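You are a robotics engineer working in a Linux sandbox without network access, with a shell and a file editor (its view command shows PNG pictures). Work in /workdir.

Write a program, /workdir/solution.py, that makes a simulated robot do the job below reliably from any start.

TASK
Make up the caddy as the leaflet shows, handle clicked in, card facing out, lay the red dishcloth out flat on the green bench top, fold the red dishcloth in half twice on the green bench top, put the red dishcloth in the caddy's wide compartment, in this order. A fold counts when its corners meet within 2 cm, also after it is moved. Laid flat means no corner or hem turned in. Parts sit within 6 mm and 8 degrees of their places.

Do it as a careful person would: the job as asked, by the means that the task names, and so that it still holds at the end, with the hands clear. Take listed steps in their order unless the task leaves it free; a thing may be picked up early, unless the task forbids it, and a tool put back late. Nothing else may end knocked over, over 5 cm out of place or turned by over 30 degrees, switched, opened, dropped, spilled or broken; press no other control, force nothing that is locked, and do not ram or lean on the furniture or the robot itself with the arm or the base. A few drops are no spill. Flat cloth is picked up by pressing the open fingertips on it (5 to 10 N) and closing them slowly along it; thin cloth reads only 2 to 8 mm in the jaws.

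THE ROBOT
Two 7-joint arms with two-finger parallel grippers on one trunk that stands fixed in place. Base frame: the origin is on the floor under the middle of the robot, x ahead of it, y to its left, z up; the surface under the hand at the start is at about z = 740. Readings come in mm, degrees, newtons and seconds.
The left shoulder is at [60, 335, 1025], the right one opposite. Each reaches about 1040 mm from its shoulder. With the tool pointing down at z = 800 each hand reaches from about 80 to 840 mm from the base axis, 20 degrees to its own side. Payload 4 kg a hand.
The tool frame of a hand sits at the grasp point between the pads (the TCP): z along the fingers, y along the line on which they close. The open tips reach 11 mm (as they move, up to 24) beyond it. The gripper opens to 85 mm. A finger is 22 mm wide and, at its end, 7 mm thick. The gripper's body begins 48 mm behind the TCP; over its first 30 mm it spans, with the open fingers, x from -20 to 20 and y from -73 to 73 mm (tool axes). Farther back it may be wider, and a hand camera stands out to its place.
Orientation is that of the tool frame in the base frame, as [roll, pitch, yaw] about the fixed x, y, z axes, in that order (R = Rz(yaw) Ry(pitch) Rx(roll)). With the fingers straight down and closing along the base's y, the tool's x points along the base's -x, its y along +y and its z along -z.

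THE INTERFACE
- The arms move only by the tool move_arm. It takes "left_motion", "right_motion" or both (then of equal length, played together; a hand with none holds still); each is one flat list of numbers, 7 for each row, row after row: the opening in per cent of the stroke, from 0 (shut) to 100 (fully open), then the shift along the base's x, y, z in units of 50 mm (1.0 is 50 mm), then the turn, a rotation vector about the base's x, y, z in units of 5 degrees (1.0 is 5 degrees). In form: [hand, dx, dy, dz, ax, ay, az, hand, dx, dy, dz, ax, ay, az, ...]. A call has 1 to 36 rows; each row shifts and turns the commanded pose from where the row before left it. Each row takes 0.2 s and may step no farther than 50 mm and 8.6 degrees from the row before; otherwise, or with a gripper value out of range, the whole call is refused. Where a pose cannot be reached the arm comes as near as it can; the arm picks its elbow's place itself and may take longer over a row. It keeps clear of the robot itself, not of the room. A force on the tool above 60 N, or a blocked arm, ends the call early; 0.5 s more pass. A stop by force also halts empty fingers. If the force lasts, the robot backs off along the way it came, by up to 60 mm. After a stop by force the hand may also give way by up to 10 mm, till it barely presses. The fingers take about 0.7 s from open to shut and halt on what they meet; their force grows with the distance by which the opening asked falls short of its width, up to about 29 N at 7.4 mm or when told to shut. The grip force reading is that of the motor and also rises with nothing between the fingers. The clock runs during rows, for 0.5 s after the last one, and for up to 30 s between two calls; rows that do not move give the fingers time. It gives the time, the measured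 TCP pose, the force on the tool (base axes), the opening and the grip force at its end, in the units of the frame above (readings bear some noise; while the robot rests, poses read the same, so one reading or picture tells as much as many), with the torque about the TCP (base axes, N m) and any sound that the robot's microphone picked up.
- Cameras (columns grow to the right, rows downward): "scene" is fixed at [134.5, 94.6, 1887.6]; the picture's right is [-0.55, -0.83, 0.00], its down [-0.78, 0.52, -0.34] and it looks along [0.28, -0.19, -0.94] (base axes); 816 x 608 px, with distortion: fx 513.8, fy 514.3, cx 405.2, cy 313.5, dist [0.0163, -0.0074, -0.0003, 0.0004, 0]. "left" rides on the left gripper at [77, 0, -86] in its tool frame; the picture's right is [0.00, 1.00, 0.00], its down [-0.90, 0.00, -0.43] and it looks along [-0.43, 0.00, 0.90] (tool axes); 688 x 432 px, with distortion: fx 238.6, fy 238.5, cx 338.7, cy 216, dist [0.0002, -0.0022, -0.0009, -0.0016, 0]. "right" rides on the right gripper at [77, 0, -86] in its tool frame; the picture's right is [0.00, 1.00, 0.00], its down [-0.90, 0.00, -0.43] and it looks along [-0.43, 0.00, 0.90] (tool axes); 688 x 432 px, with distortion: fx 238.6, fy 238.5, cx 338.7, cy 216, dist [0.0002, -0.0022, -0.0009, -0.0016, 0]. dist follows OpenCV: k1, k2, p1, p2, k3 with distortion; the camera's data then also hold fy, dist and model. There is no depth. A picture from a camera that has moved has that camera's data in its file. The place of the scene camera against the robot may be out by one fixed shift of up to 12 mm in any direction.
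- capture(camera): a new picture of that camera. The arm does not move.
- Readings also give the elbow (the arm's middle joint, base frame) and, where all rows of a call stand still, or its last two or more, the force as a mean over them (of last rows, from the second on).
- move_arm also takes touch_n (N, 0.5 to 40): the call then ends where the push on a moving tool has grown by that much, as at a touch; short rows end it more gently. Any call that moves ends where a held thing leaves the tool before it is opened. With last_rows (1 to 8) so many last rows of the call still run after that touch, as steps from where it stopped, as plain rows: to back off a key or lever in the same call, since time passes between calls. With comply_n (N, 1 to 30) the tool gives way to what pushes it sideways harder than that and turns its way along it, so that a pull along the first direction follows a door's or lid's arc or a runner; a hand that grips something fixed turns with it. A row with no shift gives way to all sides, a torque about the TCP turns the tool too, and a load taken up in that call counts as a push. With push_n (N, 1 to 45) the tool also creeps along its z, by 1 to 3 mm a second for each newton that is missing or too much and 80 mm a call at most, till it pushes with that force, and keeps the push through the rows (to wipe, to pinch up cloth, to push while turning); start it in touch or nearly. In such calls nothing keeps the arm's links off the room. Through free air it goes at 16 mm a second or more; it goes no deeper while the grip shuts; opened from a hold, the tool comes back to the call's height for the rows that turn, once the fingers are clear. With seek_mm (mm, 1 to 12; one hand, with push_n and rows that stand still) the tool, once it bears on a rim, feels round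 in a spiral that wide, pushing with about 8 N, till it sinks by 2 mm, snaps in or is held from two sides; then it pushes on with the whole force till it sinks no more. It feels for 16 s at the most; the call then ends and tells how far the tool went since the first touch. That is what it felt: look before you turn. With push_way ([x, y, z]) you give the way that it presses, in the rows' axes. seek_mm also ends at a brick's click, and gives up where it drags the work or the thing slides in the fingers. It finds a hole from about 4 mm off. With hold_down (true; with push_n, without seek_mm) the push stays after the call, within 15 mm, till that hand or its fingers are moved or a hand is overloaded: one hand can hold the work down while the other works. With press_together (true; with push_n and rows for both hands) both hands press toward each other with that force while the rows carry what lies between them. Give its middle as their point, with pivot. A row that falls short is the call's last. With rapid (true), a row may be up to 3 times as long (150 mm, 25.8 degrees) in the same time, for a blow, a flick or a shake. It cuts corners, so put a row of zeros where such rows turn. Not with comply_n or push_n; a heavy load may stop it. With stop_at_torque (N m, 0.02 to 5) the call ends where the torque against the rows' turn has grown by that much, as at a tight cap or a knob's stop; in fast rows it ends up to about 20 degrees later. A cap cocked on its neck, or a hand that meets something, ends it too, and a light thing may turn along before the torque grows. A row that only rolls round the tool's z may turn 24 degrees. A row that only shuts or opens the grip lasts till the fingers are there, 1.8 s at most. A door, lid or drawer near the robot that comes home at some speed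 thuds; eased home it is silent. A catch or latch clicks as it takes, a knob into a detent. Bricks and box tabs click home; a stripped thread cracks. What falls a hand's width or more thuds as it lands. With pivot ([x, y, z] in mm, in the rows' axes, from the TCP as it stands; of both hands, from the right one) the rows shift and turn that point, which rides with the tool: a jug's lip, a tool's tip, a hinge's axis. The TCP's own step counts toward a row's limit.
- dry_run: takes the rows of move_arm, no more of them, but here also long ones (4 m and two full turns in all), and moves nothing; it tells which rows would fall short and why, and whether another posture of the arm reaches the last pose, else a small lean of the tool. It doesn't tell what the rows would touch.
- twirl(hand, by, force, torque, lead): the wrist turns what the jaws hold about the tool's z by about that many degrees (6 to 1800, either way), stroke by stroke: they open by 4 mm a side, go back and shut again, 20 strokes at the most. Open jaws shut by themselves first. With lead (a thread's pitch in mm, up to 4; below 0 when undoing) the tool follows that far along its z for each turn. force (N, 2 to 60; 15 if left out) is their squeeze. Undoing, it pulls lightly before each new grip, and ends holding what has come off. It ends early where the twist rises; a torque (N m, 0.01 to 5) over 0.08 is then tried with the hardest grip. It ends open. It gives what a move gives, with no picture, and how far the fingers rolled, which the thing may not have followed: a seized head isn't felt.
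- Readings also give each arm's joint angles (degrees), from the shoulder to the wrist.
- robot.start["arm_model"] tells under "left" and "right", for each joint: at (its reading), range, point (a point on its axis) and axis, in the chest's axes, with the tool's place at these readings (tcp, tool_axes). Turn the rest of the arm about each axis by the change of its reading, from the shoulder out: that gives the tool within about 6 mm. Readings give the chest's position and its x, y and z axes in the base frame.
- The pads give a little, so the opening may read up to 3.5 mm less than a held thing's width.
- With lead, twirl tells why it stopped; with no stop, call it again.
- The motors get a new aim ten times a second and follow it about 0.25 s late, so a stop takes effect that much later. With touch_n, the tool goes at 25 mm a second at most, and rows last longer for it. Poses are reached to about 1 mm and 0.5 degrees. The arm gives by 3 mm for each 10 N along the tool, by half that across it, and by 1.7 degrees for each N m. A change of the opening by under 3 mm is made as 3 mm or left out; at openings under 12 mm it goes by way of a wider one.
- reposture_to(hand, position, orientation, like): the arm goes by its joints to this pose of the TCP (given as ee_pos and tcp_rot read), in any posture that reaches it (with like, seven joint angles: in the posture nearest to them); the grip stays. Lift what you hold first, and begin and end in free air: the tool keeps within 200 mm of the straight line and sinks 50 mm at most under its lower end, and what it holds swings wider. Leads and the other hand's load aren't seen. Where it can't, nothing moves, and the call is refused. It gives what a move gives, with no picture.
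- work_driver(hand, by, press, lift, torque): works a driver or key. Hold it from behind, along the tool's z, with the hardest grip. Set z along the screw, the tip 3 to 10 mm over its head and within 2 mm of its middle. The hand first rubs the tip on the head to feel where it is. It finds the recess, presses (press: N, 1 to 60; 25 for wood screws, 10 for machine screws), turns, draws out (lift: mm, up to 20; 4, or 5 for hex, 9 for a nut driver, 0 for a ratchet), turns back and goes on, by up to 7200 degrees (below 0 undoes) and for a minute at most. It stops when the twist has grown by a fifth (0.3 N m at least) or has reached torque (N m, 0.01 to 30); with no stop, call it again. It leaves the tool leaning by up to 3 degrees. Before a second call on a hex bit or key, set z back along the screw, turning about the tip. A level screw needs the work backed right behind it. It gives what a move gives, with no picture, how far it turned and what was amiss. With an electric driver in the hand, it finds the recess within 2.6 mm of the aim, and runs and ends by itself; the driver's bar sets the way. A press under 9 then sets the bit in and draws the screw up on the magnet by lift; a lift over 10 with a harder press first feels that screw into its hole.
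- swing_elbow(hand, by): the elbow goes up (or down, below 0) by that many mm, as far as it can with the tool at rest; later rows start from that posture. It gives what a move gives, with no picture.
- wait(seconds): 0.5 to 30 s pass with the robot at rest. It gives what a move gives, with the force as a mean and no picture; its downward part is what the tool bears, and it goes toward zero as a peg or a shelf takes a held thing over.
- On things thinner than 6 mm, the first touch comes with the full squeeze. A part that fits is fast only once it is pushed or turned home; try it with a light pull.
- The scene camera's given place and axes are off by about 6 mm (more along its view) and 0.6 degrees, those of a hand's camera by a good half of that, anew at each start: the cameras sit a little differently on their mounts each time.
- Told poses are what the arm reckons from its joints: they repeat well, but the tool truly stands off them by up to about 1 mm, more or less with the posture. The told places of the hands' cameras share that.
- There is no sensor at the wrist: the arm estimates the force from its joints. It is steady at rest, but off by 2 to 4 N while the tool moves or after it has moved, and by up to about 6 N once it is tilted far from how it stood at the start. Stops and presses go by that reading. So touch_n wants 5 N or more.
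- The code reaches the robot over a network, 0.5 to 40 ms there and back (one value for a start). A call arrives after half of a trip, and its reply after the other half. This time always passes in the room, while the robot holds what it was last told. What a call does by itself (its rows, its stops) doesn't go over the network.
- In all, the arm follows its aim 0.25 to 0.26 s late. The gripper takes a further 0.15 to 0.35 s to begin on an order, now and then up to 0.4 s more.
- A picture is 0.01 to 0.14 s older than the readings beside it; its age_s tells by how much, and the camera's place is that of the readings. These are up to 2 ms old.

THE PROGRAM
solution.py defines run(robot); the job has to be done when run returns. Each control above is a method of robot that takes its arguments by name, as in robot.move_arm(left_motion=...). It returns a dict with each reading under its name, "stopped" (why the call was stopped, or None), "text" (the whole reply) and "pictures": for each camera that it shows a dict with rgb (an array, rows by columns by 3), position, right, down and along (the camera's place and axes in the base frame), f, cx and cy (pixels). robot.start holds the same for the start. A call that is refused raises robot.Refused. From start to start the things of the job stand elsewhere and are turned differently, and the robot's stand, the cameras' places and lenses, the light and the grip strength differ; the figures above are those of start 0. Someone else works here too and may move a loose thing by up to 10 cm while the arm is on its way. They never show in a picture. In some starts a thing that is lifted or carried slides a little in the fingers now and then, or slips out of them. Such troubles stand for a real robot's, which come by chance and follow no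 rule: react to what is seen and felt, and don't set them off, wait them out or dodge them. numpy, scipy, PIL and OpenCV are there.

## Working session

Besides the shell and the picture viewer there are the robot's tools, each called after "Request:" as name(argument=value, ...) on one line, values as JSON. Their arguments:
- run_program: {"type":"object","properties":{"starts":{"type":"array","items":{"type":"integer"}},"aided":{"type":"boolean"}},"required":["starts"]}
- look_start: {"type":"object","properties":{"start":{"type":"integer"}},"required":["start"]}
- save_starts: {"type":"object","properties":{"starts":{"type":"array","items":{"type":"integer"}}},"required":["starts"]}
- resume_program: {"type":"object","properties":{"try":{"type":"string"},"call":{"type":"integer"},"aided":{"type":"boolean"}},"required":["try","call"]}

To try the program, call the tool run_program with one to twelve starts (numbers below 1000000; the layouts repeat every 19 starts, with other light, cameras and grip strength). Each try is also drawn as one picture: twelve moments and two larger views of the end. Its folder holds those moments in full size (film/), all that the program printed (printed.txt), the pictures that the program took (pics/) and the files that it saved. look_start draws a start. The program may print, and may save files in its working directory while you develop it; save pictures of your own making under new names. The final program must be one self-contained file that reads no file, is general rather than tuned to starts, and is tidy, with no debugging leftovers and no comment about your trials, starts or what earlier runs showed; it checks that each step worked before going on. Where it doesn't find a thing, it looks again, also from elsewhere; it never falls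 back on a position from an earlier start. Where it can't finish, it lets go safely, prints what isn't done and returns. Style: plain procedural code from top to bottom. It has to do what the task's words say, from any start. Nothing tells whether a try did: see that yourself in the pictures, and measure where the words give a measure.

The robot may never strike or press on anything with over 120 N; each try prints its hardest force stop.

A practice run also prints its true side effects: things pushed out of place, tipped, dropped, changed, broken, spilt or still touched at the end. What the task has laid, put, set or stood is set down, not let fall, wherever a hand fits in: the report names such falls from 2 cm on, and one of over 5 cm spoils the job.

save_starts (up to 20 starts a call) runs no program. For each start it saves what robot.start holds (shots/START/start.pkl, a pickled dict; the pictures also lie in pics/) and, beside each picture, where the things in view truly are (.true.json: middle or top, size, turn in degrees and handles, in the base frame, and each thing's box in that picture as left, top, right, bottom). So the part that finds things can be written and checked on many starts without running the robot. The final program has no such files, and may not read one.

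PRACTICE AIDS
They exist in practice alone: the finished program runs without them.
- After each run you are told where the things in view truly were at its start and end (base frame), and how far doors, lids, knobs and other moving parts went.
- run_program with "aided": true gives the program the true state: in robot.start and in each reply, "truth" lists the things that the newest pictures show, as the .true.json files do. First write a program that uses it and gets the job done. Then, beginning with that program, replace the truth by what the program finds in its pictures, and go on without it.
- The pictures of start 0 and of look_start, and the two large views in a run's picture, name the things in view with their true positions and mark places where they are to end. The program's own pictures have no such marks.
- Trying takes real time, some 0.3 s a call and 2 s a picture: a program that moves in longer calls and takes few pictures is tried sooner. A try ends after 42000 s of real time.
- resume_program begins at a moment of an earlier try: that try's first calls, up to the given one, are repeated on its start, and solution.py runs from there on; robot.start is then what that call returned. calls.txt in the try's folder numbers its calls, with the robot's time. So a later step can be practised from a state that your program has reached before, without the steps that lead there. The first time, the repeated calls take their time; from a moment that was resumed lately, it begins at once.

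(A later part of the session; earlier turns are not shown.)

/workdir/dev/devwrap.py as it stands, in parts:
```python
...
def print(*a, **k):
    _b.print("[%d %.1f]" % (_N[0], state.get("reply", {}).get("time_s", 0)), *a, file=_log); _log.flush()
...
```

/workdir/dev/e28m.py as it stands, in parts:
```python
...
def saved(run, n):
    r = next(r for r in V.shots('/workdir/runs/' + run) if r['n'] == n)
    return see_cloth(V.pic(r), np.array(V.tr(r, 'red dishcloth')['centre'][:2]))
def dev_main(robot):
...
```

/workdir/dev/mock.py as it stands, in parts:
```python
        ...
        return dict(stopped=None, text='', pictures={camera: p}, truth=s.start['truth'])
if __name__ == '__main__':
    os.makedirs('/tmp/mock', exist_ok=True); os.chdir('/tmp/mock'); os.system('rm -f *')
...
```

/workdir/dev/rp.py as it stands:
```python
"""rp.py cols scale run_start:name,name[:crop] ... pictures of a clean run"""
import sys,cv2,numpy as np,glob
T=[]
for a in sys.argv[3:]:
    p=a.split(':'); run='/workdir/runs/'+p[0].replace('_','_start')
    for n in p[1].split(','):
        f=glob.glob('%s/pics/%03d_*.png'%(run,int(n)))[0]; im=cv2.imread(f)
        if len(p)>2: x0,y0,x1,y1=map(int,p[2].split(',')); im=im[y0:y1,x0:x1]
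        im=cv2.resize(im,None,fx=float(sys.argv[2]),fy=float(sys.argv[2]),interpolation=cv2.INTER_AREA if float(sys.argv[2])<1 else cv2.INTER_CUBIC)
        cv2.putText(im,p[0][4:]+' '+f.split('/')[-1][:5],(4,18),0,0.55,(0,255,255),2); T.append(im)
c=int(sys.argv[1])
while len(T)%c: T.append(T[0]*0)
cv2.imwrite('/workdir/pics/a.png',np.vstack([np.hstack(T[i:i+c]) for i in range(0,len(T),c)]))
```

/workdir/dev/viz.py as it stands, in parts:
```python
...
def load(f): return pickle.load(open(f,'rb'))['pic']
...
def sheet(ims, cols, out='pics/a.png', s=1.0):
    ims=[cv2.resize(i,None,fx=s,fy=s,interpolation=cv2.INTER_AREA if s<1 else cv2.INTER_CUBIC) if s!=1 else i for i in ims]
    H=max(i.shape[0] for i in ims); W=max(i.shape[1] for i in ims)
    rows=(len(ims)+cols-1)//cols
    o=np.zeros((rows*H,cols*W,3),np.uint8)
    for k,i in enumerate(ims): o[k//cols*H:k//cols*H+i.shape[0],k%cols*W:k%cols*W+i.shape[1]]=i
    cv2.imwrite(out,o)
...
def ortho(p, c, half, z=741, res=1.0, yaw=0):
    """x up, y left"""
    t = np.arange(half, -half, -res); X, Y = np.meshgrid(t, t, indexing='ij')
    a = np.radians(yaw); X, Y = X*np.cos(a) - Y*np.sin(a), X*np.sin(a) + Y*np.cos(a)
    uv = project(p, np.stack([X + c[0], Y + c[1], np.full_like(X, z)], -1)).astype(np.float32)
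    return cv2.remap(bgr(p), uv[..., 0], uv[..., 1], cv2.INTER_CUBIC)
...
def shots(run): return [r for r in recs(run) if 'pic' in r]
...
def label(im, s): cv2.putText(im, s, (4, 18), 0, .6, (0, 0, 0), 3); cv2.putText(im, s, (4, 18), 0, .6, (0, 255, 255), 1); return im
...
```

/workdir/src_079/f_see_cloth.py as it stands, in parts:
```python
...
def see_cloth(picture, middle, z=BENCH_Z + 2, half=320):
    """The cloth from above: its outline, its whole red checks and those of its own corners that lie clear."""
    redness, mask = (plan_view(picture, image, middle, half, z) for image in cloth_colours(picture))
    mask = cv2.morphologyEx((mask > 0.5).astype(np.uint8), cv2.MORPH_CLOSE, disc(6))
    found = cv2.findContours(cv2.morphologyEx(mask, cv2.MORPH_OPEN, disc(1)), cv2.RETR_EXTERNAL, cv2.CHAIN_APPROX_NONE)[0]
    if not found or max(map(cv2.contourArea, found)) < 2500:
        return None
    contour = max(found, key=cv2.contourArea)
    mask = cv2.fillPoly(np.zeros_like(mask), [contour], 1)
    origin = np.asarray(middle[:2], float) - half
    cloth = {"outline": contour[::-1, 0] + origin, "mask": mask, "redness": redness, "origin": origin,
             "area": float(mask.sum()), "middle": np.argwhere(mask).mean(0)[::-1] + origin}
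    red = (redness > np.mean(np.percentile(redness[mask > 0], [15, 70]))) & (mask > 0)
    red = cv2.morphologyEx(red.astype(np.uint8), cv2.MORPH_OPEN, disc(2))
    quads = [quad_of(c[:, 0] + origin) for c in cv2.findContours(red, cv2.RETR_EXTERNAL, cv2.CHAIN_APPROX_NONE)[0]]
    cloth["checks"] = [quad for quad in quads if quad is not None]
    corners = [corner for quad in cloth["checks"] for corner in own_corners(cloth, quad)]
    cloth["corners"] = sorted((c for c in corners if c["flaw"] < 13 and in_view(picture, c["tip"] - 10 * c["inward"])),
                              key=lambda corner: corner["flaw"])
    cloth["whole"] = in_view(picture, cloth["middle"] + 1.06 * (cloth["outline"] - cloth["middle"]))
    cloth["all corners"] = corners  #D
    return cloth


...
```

View /workdir/pics/a.png

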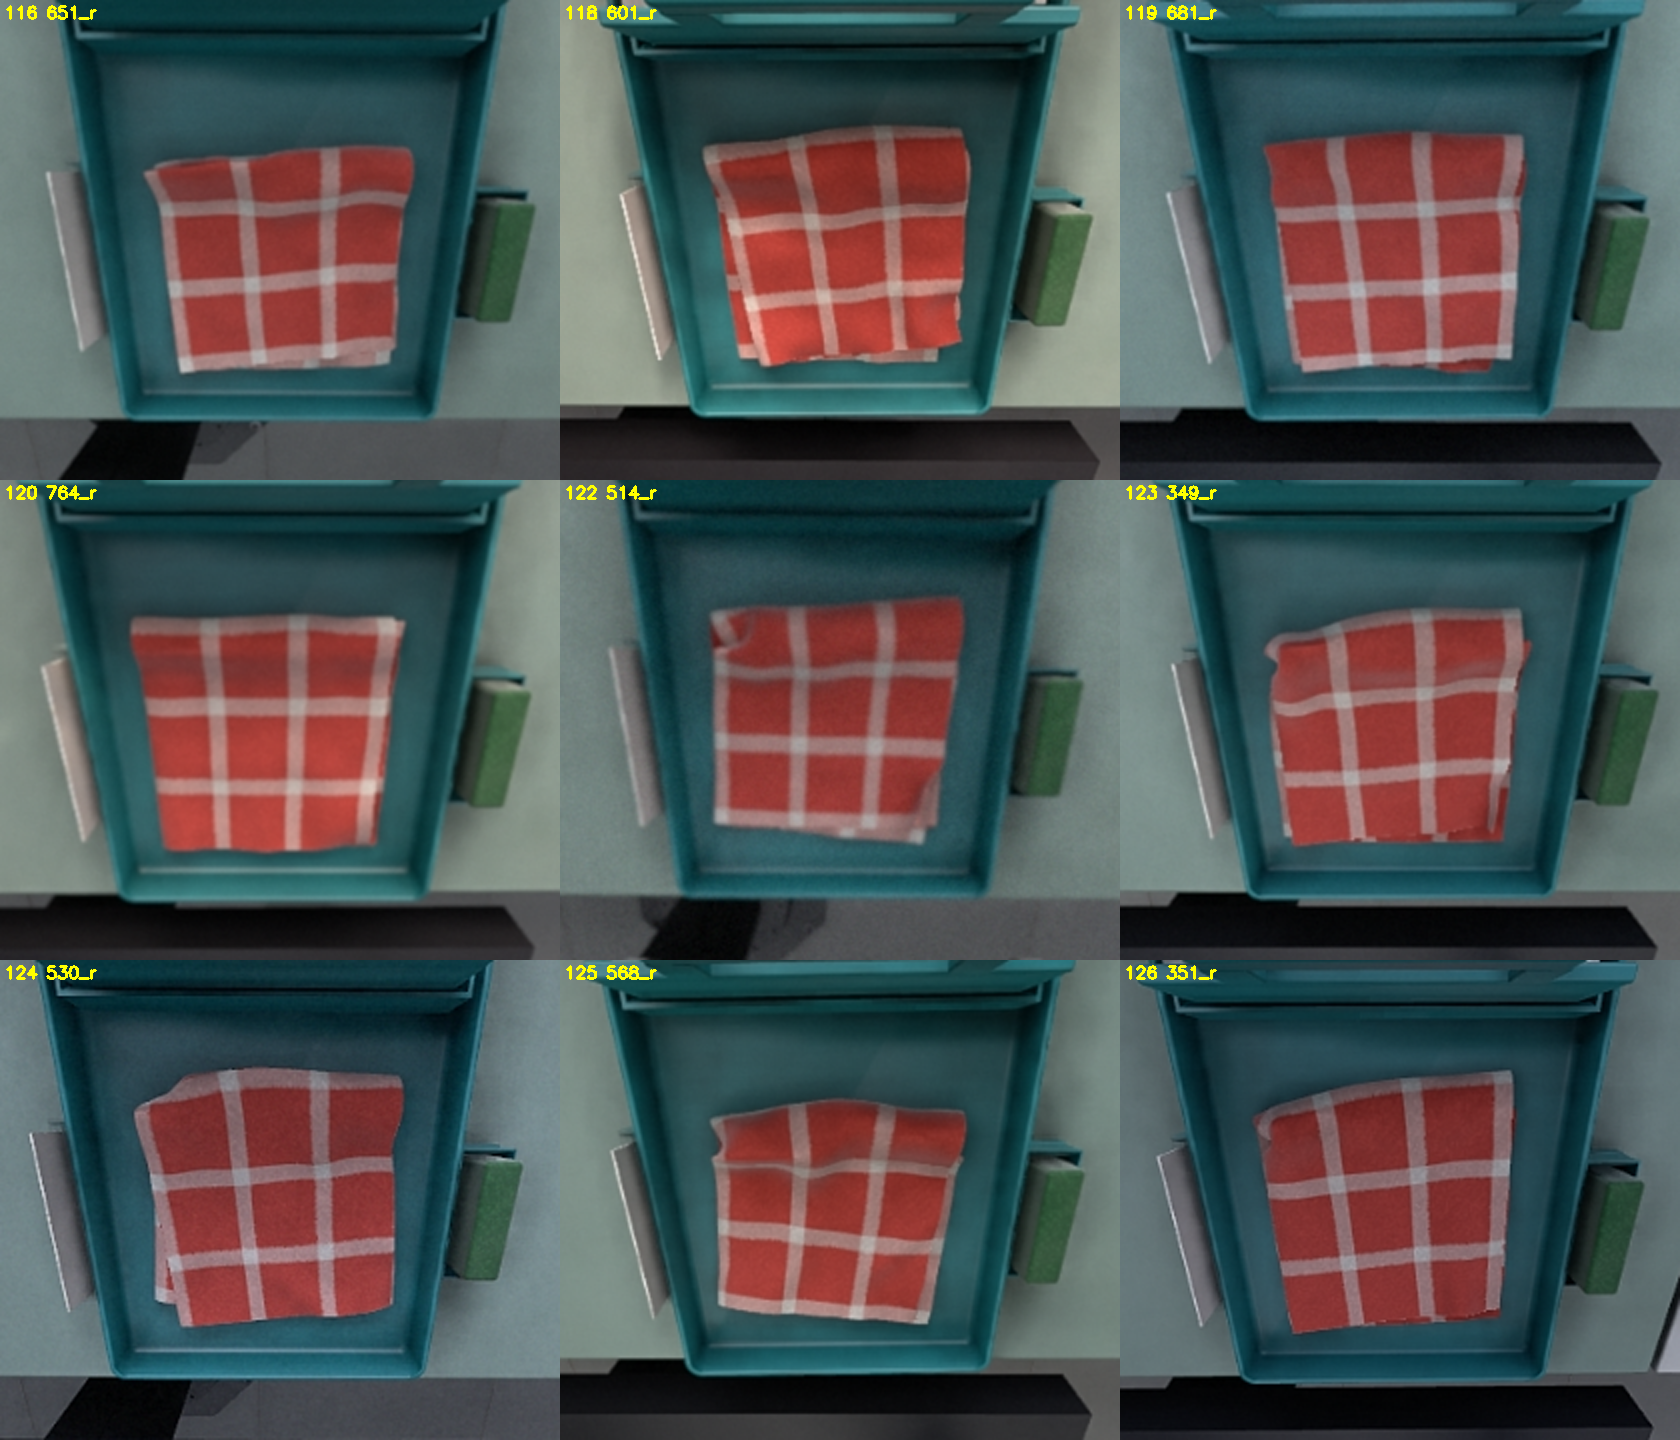

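```bash
cd /workdir; sed -n '/flat?/,$p' runs/078_start93/log.txt | cut -c1-200 | head -40; cat dev/common.py | head -60
```

```text
[205 368.4] flat? [] 4 17.20189077445318
[205 368.4]       cloth 398,201,1 389,75,21 433,73,38 538,185,1 d [127, 47, 157, 140, 137, 186] open 0.29
[205 368.4] hem [(array([411. , 101.6]), False), (array([511. , 199.6]), False)] len 260 worth 269 [1. 0.]
[211 380.0] pinch [('left', array([513.5, 201.8, 767.3, 283. ,  -7.4,  -7.8]), 0.0), ('right', array([409.6, 100.6, 768.9, 143.5,   8.1,   7.7]), 7.5)]
[211 380.0]       cloth 388,198,6 397,95,1 431,58,36 519,178,1 d [103, 61, 152, 132, 149, 147] open 0.26
[212 381.0]    lifted [0.0, 5.2]
[216 388.5] pinch [('left', array([514.6, 201.1, 766.8, 282.7,  -7.8,  -7.4]), 6.5)]
[216 388.5]       cloth 397,199,1 392,98,20 436,51,41 515,177,1 d [102, 67, 154, 120, 158, 147] open 0.26
[217 389.9]    lifted [2.1]
[219 397.2] stretch 262.0 213.4000234301768 [-0.5 -2.4 -1.7] [2.  4.5 0. ]
[220 398.9] hangs [(array([ 194.3,  103.5, 1019.4,  270.1,  -17.7,    1. ]), 1.6), (array([ 193.2, -103.4, 1020. ,  269.8,  -17.6,   -0.5]), 5.2)]
[220 398.9]       cloth 128,-113,115 200,-117,251 233,-30,117 213,125,225 d [153, 163, 189, 275, 133, 243] open 0.21
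[221 403.7] laid [(array([499.3, 101.8, 772. , 270. ,   0.6,  -0.2]), 1.6), (array([ 498.4, -102.4,  769.5,  269.9,    0.1,   -0. ]), 5.2)]
[221 403.7]       cloth 351,-90,3 514,-116,6 401,-18,1 492,134,5 d [165, 149, 177, 264, 87, 250] open 0.33
[228 420.7]    see: area 0.37 CUT ['0:2/f3'] open 0.36
[230 422.2]    see: area 0.37 whole ['0:2/f3'] open 0.36
[230 422.2] flat? [] 4 13.25702241632074
[230 422.2]       cloth 374,-71,3 576,-120,9 437,-9,1 543,114,1 d [207, 178, 162, 250, 88, 236] open 0.36
[230 422.2] hem [(array([532.6,  16.5]), False), (array([409.4, -89.9]), True)] len 174 worth 177 [-1. -0.]
[236 432.7] pinch [('left', array([534. ,  17.3, 768.9, 220.4,  -3.2,  -3.3]), 2.9), ('right', array([408.8, -90.5, 766.5, 221.2,   4. ,   3.5]), 4.4)]
[236 432.7]       cloth 388,-90,1 573,-126,8 445,1,1 575,104,14 d [188, 180, 166, 269, 107, 230] open 0.34
[237 434.1]    lifted [2.9, 2.3]
[239 438.8] hangs [(array([ 580.6,   87.3, 1007.7,  269.9,   -0.4,   -4.9]), 2.9), (array([ 579.1,  -88. , 1007.5,  270.2,   -0. ,    4.8]), 2.3)]
[239 438.8]       cloth 574,-110,228 635,-28,31 597,65,120 541,112,147 d [221, 134, 77, 238, 206, 204] open 0.2
[240 442.7] laid [(array([312.4,  87.9, 768.1, 270. ,   0.2,  -4.7]), 2.9), (array([312.7, -87.8, 768.7, 270.2,  -0. ,   5.5]), 2.3)]
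[240 442.7]       cloth 303,-111,1 521,-29,11 417,56,1 340,128,1 d [233, 134, 105, 241, 202, 239] open 0.48
[247 459.6]    see: area 0.58 whole ['3:83/f8', '1:1/f5', '0:11/f12'] open 0.54
[247 459.6] flat? [205.5 278.5 312.4] 16 24.853281312213568
[247 459.6]       cloth 238,-114,1 497,-33,12 401,52,1 327,122,2 d [271, 128, 101, 252, 232, 230] open 0.54
[247 459.6] hem [(array([248.5, -67.7]), True), (array([467.2,  -6.2]), True)] len 259 worth 348 [1. 0.]
[253 471.3] pinch [('left', array([467.9,  -7.4, 765.9, 205.9,   0.5,  -0.1]), 3.9), ('right', array([248.9, -67. , 766.7, 173.1,   0.3,   0.2]), 5.2)]
[253 471.3]       cloth 243,-100,3 495,-23,8 404,50,3 325,117,2 d [263, 116, 103, 231, 220, 220] open 0.51
[254 473.5]    lifted [2.3, 2.1]
[256 480.0] stretch 261 248.5024345957198 [-0.3 -3.8  0. ] [ 1.3  4.  -0.7]
[257 481.7] hangs [(array([ 192. ,  121.1, 1019.7,  270.3,  -19.8,    0.8]), 2.3), (array([ 193.5, -121.3, 1019. ,  270. ,  -19.6,   -0.5]), 2.1)]
[257 481.7]       cloth 207,-148,233 189,140,227 152,136,24 134,-135,40 d [288, 206, 272, 206, 356, 337] open 0.21
[258 486.6] laid [(array([498. , 120.2, 767. , 270. ,  -0. ,   0.1]), 2.3), (array([ 497.9, -120.6,  768.6,  270.1,   -0.2,    0.3]), 2.1)]
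[258 486.6]       cloth 528,-147,9 527,140,9 272,143,1 288,-134,20 d [287, 255, 278, 240, 386, 363] open 0.87
[265 503.2]    see: area 1.01 CUT ['1:1/f4', '2:2/f7', '3:19/f13'] open 0.95
[267 504.6]    see: area 1.01 whole ['1:1/f3', '2:2/f8', '3:18/f12'] open 0.95

def force(hand): return np.array(state["reply"][hand + "_wrist_force"], float)
```

```bash
cd /workdir; cat > dev/f18.py <<'EOF'
"""per round: corner heights, and which corners were held in the lay before"""
import glob,re,sys,numpy as np
def oc(l): return np.array([[float(v) for v in t.split(',')] for t in l.split('cloth ')[1].split(' d ')[0].split()])
for f in sorted(glob.glob('/workdir/runs/0[4-7]*/log.txt')):
    run=f.split('/')[-2].replace('_start','_')
    if run[:3] not in sys.argv[1].split(','): continue
    L=open(f).read().splitlines(); out=[]; op=''; held=[]
    for i,l in enumerate(L[:-1]):
        t=l.split('] ',1)[-1]
        if t.startswith('hem '): op='H+' if '[1.' in t[-9:] else 'H-'
        if t.startswith('trail'): op='T'
        if t.startswith('turn over'): op='O'
        if t.startswith('hangs') and ' cloth ' in L[i+1]: held=list(np.flatnonzero(oc(L[i+1])[:,2]>205))
        if t.startswith('flat?') and ' cloth ' in L[i+1]:
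            c=oc(L[i+1]); o=float(L[i+1].split('open ')[1][:4])
            if op: out.append('%s%s:%s(%d)'%(op,''.join(map(str,held)),','.join('%d'%z for z in c[:,2]),o*100))
            op=''
        if t.startswith('FLAT'): out.append('FLAT'); break
    if out: print(run,' '.join(out))
EOF
python dev/f18.py 042,043,044,056,075,078
```

```text
042_31 H+123:1,2,1,1(60) H+03:1,2,1,1(89) H+01:2,4,1,1(93) H+12:2,2,1,1(100) FLAT
042_33 T:1,2,16,1(34) H+13:1,1,10,3(51) H-01:1,1,1,1(75) H+12:1,1,1,1(84) H-03:1,4,1,1(98) FLAT
042_34 T13:1,8,2,5(64) H-01:1,8,1,1(98) FLAT
042_35 H+13:1,1,1,1(52) H-03:1,1,1,12(74) H+01:1,2,1,1(100) FLAT
042_36 H+123:1,1,35,1(53) H-0:4,1,1,5(79) H+23:3,2,1,1(99) FLAT
042_37 H+23:1,1,1,1(94) H+12:1,1,1,1(100) FLAT
042_38 T123:2,9,1,1(77) H-01:1,6,1,1(98) FLAT
042_39 H+03:1,1,1,2(76) H-12:4,1,1,1(97) H+01:1,2,1,1(98) H+12:2,1,1,1(100) FLAT
042_40 T0123:5,1,1,1(41) H-3:1,1,3,1(46) H+23:5,3,1,3(97) H+12:4,4,1,4(99) FLAT
042_41 H+123:4,3,1,1(71) H-01:3,2,1,18(98) FLAT
042_42 H+23:1,2,1,1(89) H+12:2,3,1,1(100) FLAT
043_43 T13:7,10,1,2(66) H-01:3,11,1,1(100) H+23:3,11,1,1(100) FLAT
043_44 H+23:1,1,2,14(54) H-03:1,3,1,1(98) FLAT
043_45 H+23:1,2,1,1(83) H+12:2,2,1,1(99) FLAT
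043_46 H+23:1,2,1,1(95) H+12:1,2,1,1(93) H+01:1,1,1,1(100) FLAT
043_48 H+23:1,2,1,1(90) H+12:1,2,1,1(100) FLAT
043_49 H+13:5,2,1,1(39) H+01:3,2,1,1(42) H-03:6,1,1,1(96) H+23:6,1,1,1(97) FLAT
043_50 H+23:1,3,1,1(91) H+12:1,4,1,1(93) H+01:1,3,1,1(96) FLAT
043_52 T:4,2,1,1(17) T:23,7,1,1(21) T0123:5,25,3,2(24) T0123:1,29,3,3(22) T0123:3,36,1,1(22) T0123:4,35,1,14(51) H+13:5,39,1,7(50) H+03:3,1,1,6(93) H+01:3,1,1,8(98)
043_53 T0123:1,4,2,1(30) T13:1,5,4,1(52) H-0:1,5,16,1(62) H+01:2,4,1,1(93) H+12:2,1,1,1(98) H+23:2,1,1,1(100) FLAT
043_54 H+13:3,1,1,1(44) H-01:4,1,1,1(52) H+03:2,1,1,1(100) FLAT
044_55 H+23:3,4,22,1(67) H-01:2,2,6,6(97) FLAT
044_56 H+23:1,2,1,1(99) FLAT
044_58 H+03:1,2,1,1(63) H+23:5,1,1,1(100) FLAT
044_59 T13:3,1,1,1(59) H-01:1,1,1,1(76) H+03:3,5,1,1(98) FLAT
044_61 H+23:1,2,1,1(93) H+12:1,3,1,1(99) FLAT
044_62 H+13:1,6,1,11(48) H-0:1,8,2,2(76) H-01:1,7,1,1(97) H+23:1,8,1,1(98) FLAT
044_63 H+23:5,3,1,1(76) H-01:2,1,1,1(93) H+23:3,1,1,1(100) FLAT
044_64 H+123:1,4,1,1(56) H-02:1,1,1,4(49) T02:2,5,4,3(71) H-01:2,2,6,1(97) H+23:3,3,2,2(96) H+12:2,4,2,1(99) FLAT
044_66 H+23:1,2,1,12(95) H+12:1,1,1,18(95) H+23:1,2,1,10(99) FLAT
056_67 H+23:1,2,1,1(89) H-01:1,2,1,2(100) FLAT
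056_69 H+23:1,2,1,1(93) H+12:1,2,1,1(99) FLAT
056_70 H+23:1,2,1,1(83) H-01:1,2,14,1(98) FLAT
056_71 T:1,4,1,1(26) T123:7,2,1,1(63) H-03:3,2,1,1(96) H+12:3,2,1,1(99) H+01:3,1,1,1(100) FLAT
056_72 T13:1,4,5,7(68) H-01:1,3,1,2(98) FLAT
056_73 H+13:1,9,1,1(50) H-01:1,8,1,1(68) H+03:1,6,1,2(100) FLAT
056_74 H+23:1,2,1,1(51) H-01:1,1,1,1(98) FLAT
056_75 H+23:1,3,1,1(95) H+12:1,2,1,1(100) FLAT
056_76 H+23:1,2,1,1(97) H+12:1,2,1,1(100) FLAT
056_77 H+013:1,3,1,1(56) H-2:1,1,1,1(57) H+23:1,14,9,1(86) H+12:1,11,1,1(90) H+01:1,11,1,2(99) FLAT
056_78 T03:1,1,1,3(60) H-1:1,1,1,1(74) H+03:1,1,11,1(93) H+01:1,1,12,1(99) FLAT
075_79 H+23:2,3,1,1(90) H+12:2,2,2,15(99) FLAT
075_80 H+23:1,1,1,1(92) H+12:1,1,1,1(100) FLAT
075_82 H+23:1,1,1,1(42) H-01:1,1,1,1(60) H+2:1,2,1,1(63) H-03:1,1,12,1(98) H+12:1,1,1,1(100) FLAT
075_83 H+23:1,2,1,1(92) H+12:1,2,1,1(100) FLAT
075_84 H+23:1,2,1,1(92) H+12:1,2,1,1(98) FLAT
075_85 H+23:2,2,1,14(96) H+12:2,2,1,15(99) FLAT
075_87 H+13:6,20,1,3(41) H+01:4,1,1,1(66) H+03:2,1,1,1(98) H+23:2,1,1,1(98) H+03:5,1,1,1(98) H+23:5,1,1,1(99) O:5,3,1,1(71)
075_88 H+23:1,1,1,1(89) H+12:1,2,1,1(99) FLAT
075_89 H+23:1,3,1,2(96) H+12:1,2,1,1(99) FLAT
075_90 T:1,2,1,1(28) H-12:1,2,1,1(70) T02:8,11,1,28(47) H-23:1,10,1,11(53) H+03:1,1,1,7(97) FLAT
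078_103 H+23:1,1,1,1(93) H+12:1,2,1,1(99) FLAT
078_104 H+23:1,2,1,1(85) H-01:1,2,1,1(97) H+12:1,1,1,16(97) FLAT
078_105 H+23:1,2,1,1(90) H+12:1,2,1,1(100) FLAT
078_106 H+13:7,11,23,1(38) T02:6,1,14,1(52) H-013:4,1,2,1(53) H+23:5,1,1,1(62) T02:4,1,7,11(46) T012:7,2,15,11(48) T013:1,17,1,3(30)
078_107 H+23:1,2,1,1(87) H+12:1,1,1,1(99) FLAT
078_108 H+23:1,2,1,2(88) H-01:1,2,1,1(94) H+12:1,2,1,1(98) H+01:3,2,1,1(100) FLAT
078_109 T:1,1,1,1(30) T02:9,1,1,1(42) H-123:1,1,1,1(51) H+03:8,1,1,1(63) H+23:6,28,1,1(96) H+03:4,31,1,3(95) H+23:4,31,1,1(94)
078_110 T123:2,4,1,3(66) H-01:4,5,1,3(98) H+23:4,5,1,4(100) FLAT
078_111 H+13:3,1,1,3(49) T03:5,4,9,2(64) H+01:4,3,3,2(68) H+12:1,1,2,23(95) H+23:4,1,1,12(95) H+12:4,2,1,14(98) FLAT
078_113 H+23:1,2,1,1(82) H+12:1,1,1,1(98) FLAT
078_114 H+123:1,3,1,2(67) H-01:2,2,2,1(92) H+12:3,1,4,1(98) FLAT
078_93 H+13:3,9,1,1(36) H-0:1,12,1,2(54) H+01:3,10,1,20(95) H+12:9,9,1,21(98) FLAT
```

```bash
cd /workdir; for s in 116 118 119 120 122 123 124 125 126; do echo $s $(ls runs/079_start$s/pics/*.png | tail -14 | head -6| xargs -n1 basename | sed 's/.png//'); done; tail -75 runs/079_start123/calls.txt | cut -c1-70 | head -30; cat runs/079_start123/pics/314_left.json; sed -n 1,40p dev/viz.py
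```

```text
116 526_left 544_left 561_left 579_left 595_left 600_left
118 491_left 509_left 512_left 529_left 545_left 550_left
119 566_left 577_right 592_left 610_left 626_left 631_left
120 671_left 673_left 691_left 693_left 708_left 713_left
122 387_left 406_left 424_left 442_left 457_left 463_left
123 252_left 254_left 273_left 275_left 291_left 296_left
124 436_left 438_left 456_left 458_left 474_left 479_left
125 456_left 458_left 477_left 497_left 512_left 517_left
126 235_left 255_left 274_left 276_left 292_left 298_left
229 425.2 s move_arm
230 429.8 s move_arm
231 433.9 s move_arm
232 433.9 s capture
233 435.1 s move_arm
234 435.1 s capture
235 435.4 s dry_run
236 435.4 s dry_run
237 440.4 s move_arm
238 441.8 s move_arm
239 442.9 s move_arm
240 446.2 s move_arm
241 447.1 s move_arm
242 448.8 s move_arm
243 450.6 s move_arm
244 454.6 s move_arm
245 456.1 s move_arm
246 458.1 s move_arm
247 461.4 s move_arm
248 464.9 s move_arm
249 464.9 s capture
250 465.1 s dry_run
251 465.1 s dry_run
252 470.3 s move_arm
253 471.2 s move_arm
254 471.2 s capture
255 471.3 s capture
256 472.8 s move_arm
257 472.8 s capture
258 472.9 s capture
{"position": [431.2, 41.0, 1087.1], "right": [0.0026, -1.0, 0.0006], "down": [-0.903, -0.0021, 0.4295], "along": [-0.4295, -0.0016, -0.903], "f": 238.6, "cx": 338.7, "cy": 216.0, "fy": 238.5, "dist": [0.0002, -0.0022, -0.0009, -0.0016, 0], "model": "radial", "age_s": 0.028}import cv2, numpy as np, pickle, glob
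def load(f): return pickle.load(open(f,'rb'))['pic']
def bgr(p): return np.ascontiguousarray(p['rgb'][:,:,::-1])
def sheet(ims, cols, out='pics/a.png', s=1.0):
    ims=[cv2.resize(i,None,fx=s,fy=s,interpolation=cv2.INTER_AREA if s<1 else cv2.INTER_CUBIC) if s!=1 else i for i in ims]
    H=max(i.shape[0] for i in ims); W=max(i.shape[1] for i in ims)
    rows=(len(ims)+cols-1)//cols
    o=np.zeros((rows*H,cols*W,3),np.uint8)
    for k,i in enumerate(ims): o[k//cols*H:k//cols*H+i.shape[0],k%cols*W:k%cols*W+i.shape[1]]=i
    cv2.imwrite(out,o)
def project(p, P):
    d = np.asarray(P, float) - p['position']
    z = d @ p['along']; x = d @ p['right'] / z; y = d @ p['down'] / z
    k1, k2, p1, p2, k3 = p['dist']; r2 = x*x + y*y; g = 1 + k1*r2 + k2*r2*r2
    return np.stack([p['cx'] + p['f']*(x*g + 2*p1*x*y + p2*(r2 + 2*x*x)), p['cy'] + p['fy']*(y*g + p1*(r2 + 2*y*y) + 2*p2*x*y)], -1)
def ortho(p, c, half, z=741, res=1.0, yaw=0):
    """x up, y left"""
    t = np.arange(half, -half, -res); X, Y = np.meshgrid(t, t, indexing='ij')
    a = np.radians(yaw); X, Y = X*np.cos(a) - Y*np.sin(a), X*np.sin(a) + Y*np.cos(a)
    uv = project(p, np.stack([X + c[0], Y + c[1], np.full_like(X, z)], -1)).astype(np.float32)
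    return cv2.remap(bgr(p), uv[..., 0], uv[..., 1], cv2.INTER_CUBIC)
def recs(run):
    o = []
    with open(run + '/rec.pkl', 'rb') as f:
        while True:
            try: r = pickle.load(f)
            except EOFError: break
            if 'pic' in r: r['file'] = run + '/p%03d.png' % r['n']
            o.append(r)
    return o
def pic(r):
    p = dict(r['pic']); p['rgb'] = np.ascontiguousarray(cv2.imread(r['file'])[:, :, ::-1]); p['position']=np.array(p['position'],float); p['free rows']=245; p['axes']=np.stack([p[k] for k in ('right','down','along')],1); return p
def shots(run): return [r for r in recs(run) if 'pic' in r]
def tr(r, name): return next((t for t in r.get('truth', []) if t['name'] == name), None)
def label(im, s): cv2.putText(im, s, (4, 18), 0, .6, (0, 0, 0), 3); cv2.putText(im, s, (4, 18), 0, .6, (0, 255, 255), 1); return im
def lib():
    g = {}; exec(''.join(open(f).read() for f in sorted(glob.glob('/workdir/src/*.py'))), g)
    import types; m = types.ModuleType('m'); m.__dict__.update(g); return m
def planar(p, O, A, B, ra, rb, res=0.25, grid=10):
    """image on the plane O + a A + b B; a to the right, b up"""
```

```bash
cd /workdir; cat > dev/cp.py <<'EOF'
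import sys,glob,json,cv2,numpy as np
sys.path.insert(0,'/workdir')
import dev.viz as V
L=V.lib()
def clean(run,n):
    f=glob.glob('/workdir/runs/%s/pics/%03d_*.png'%(run.replace('_','_start'),n))[0]; p=json.load(open(f[:-3]+'json'))
    p['rgb']=np.ascontiguousarray(cv2.imread(f)[:,:,::-1]); p['position']=np.array(p['position'],float); p['free rows']=245
    for k in ('right','down','along'): p[k]=np.array(p[k])
    p['axes']=np.stack([p[k] for k in ('right','down','along')],1); return p
def aim(p):
    s=p['along']*0.95-p['down']*0.3; return (p['position']+s*(740-p['position'][2])/s[2])[:2]
EOF
cat > /tmp/t.py <<'EOF'
from dev.cp import *
S={116:(579,595,617),118:(529,545,568),119:(610,626,648),120:(693,708,731),122:(442,457,480),123:(275,291,314),124:(458,474,497),125:(497,512,535),126:(276,292,317)}
T=[]
for s in (118,119,122,123,124,125):
    for k,n in enumerate(S[s]):
        p=clean('079_%d'%s,n); c=L.see_cloth(p,aim(p))
        h=(175,175,105)[k]
        T.append(V.label(V.ortho(p,c['middle'],h,742,2*h/330.0)[:330,:330].copy(),'%d %d'%(s,n)))
V.sheet(T,6)
EOF
PYTHONPATH=. python /tmp/t.py
```

```text
Traceback (most recent call last):
  File "/tmp/t.py", line 1, in <module>
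    from dev.cp import *
  File "/workdir/dev/cp.py", line 1, in <module>
    import sys,glob,json,cv2,numpy as np
ModuleNotFoundError: No module named 'cv2'
```

View /workdir/pics/a.png

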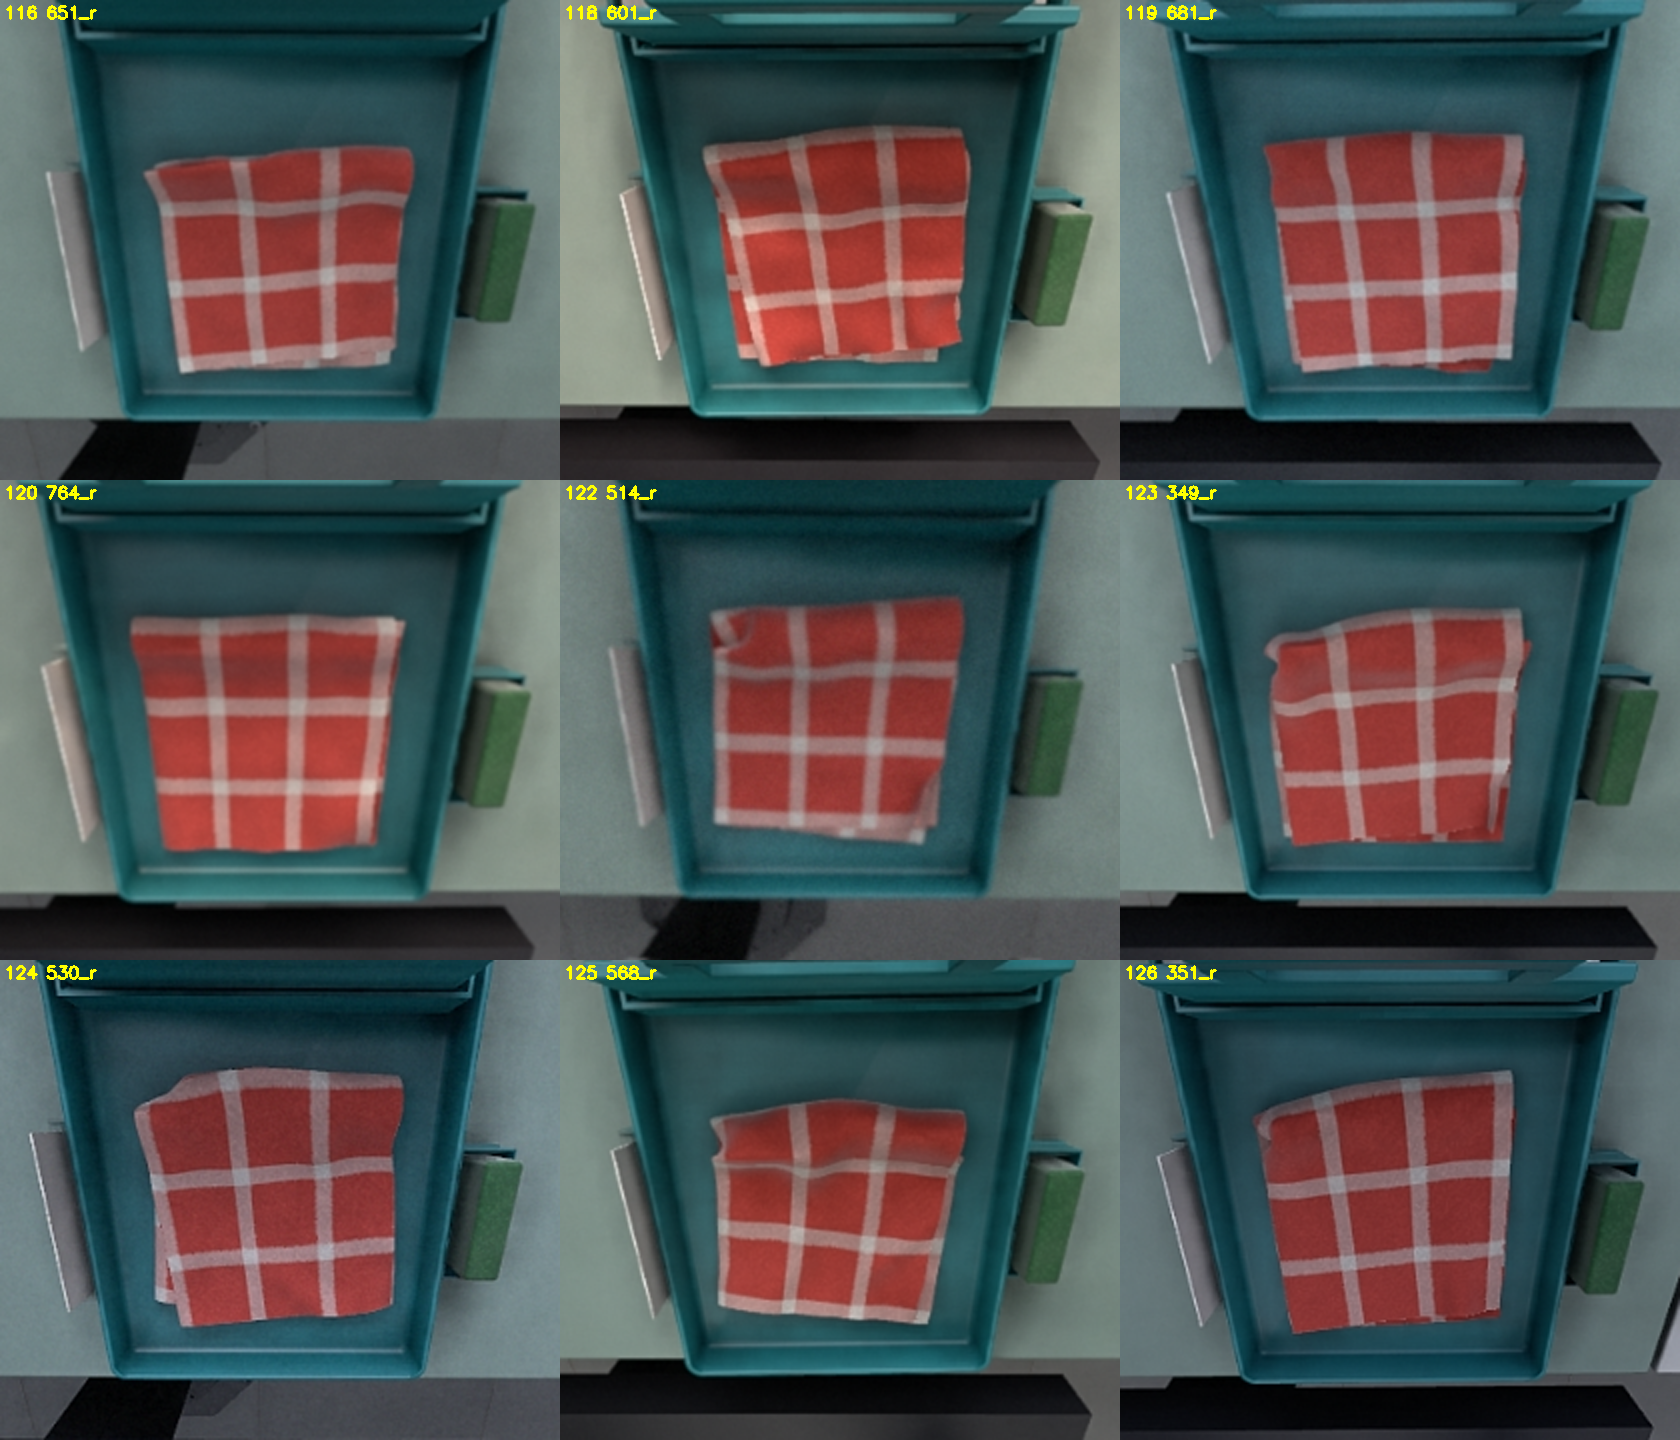

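```bash
cd /workdir; python - < /tmp/t.py
```

```text
(no output)
```

View /workdir/pics/a.png

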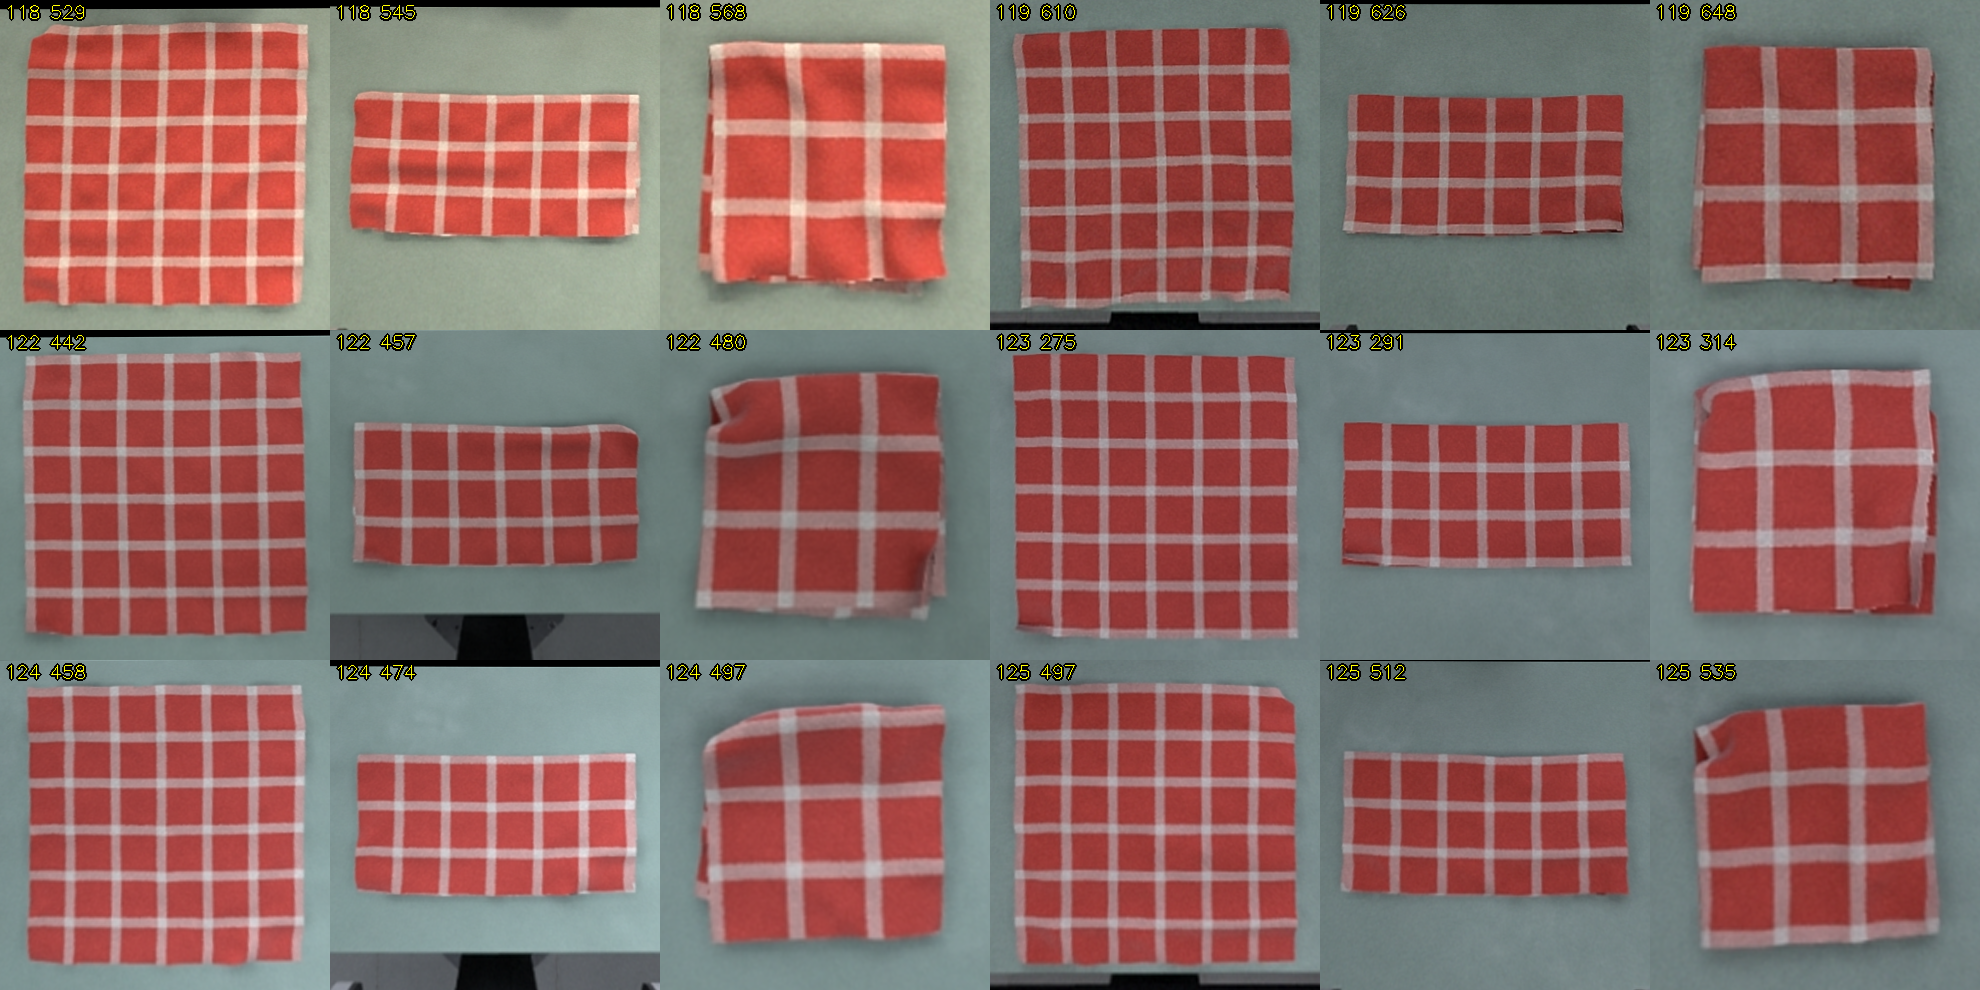

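```bash
cd /workdir; cat > dev/f19.py <<'EOF'
import sys,glob,pickle,numpy as np,cv2
sys.path.insert(0,'/workdir')
import dev.viz as V
from multiprocessing import Pool
L=V.lib()
def job(run):
    out=[]
    try: S=V.shots(run)
    except Exception: return out
    for r in S:
        t=V.tr(r,'red dishcloth')
        if not t or r['pic']['position'][2]<1110: continue
        oc=np.array(t.get('own_corners',t.get('corners')),float)
        D=np.linalg.norm(oc-np.roll(oc,1,0),axis=1)
        if D.min()<255: continue
        p=V.pic(r); c=L.see_cloth(p,oc.mean(0)[:2])
        if c is None or not c['whole'] or len(c['checks'])<34: continue
        out.append((run.split('/')[-1].replace('_start','_'),r['n'],oc,{k:c[k] for k in ('outline','corners','checks','middle','origin','area')},V.ortho(p,c['middle'],180,742,1.0)))
    return out
if __name__=='__main__':
    runs=[r for r in sorted(glob.glob('/workdir/runs/0[4-7]*')) if r.split('/')[-1][:3] in ('042','043','044','056','075','078')]
    R=sum(Pool(2).map(job,runs),[]); pickle.dump(R,open('/tmp/f19.pkl','wb')); print(len(R))
EOF
python - <<'EOF'
import dev.viz as V
r=V.shots('/workdir/runs/078_start93')[-1]; print(V.tr(r,'red dishcloth'))
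EOF
time python dev/f19.py
```

```text
{'name': 'red dishcloth', 'centre': [335.0, -245.0, 749.0], 'corners': [[267.0, -170.0, 753.0], [261.0, -316.0, 752.0], [412.0, -308.0, 751.0], [398.0, -178.0, 759.0]], 'top_z': 772.0, 'own_corners': [[267.0, -314.0, 745.0], [267.0, -317.0, 751.0], [261.0, -316.0, 752.0], [282.0, -311.0, 768.0]], 'lies_open': 0.26}
134
real	0m22.522s
user	0m33.254s
sys	0m6.726s
```

```bash
cd /workdir; python dev/rp.py 4 0.7 079_117:231,241,244,246,248,250,252,254 079_115:200,207,213,215,217,219,222,225; tail -32 runs/079_start117/calls.txt | head -14 | tr '\n' ';'; echo;  tail -42 runs/079_start115/calls.txt | head -24 | tr '\n' ';'
```

```text
203 381.1 s move_arm;204 381.1 s capture;205 384.1 s move_arm;206 384.1 s capture;207 385.8 s move_arm;208 385.8 s capture;209 388.2 s move_arm;210 388.2 s capture;211 391.8 s move_arm;212 391.9 s capture;213 394.6 s move_arm;214 394.6 s capture;215 396.3 s move_arm;216 396.3 s capture;
168 303.0 s move_arm;169 304.8 s move_arm;170 305.9 s move_arm;171 307.9 s move_arm;172 311.2 s move_arm;173 311.3 s capture;174 312.9 s move_arm;175 314.1 s wait;176 315.8 s move_arm;177 318.9 s move_arm;178 318.9 s capture;179 321.0 s move_arm;180 321.1 s capture;181 322.7 s move_arm;182 322.8 s capture;183 325.3 s move_arm;184 325.4 s capture;185 333.5 s move_arm;186 333.6 s capture;187 338.9 s move_arm;188 343.6 s move_arm;189 343.7 s capture;190 345.3 s move_arm;191 345.4 s capture;
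```

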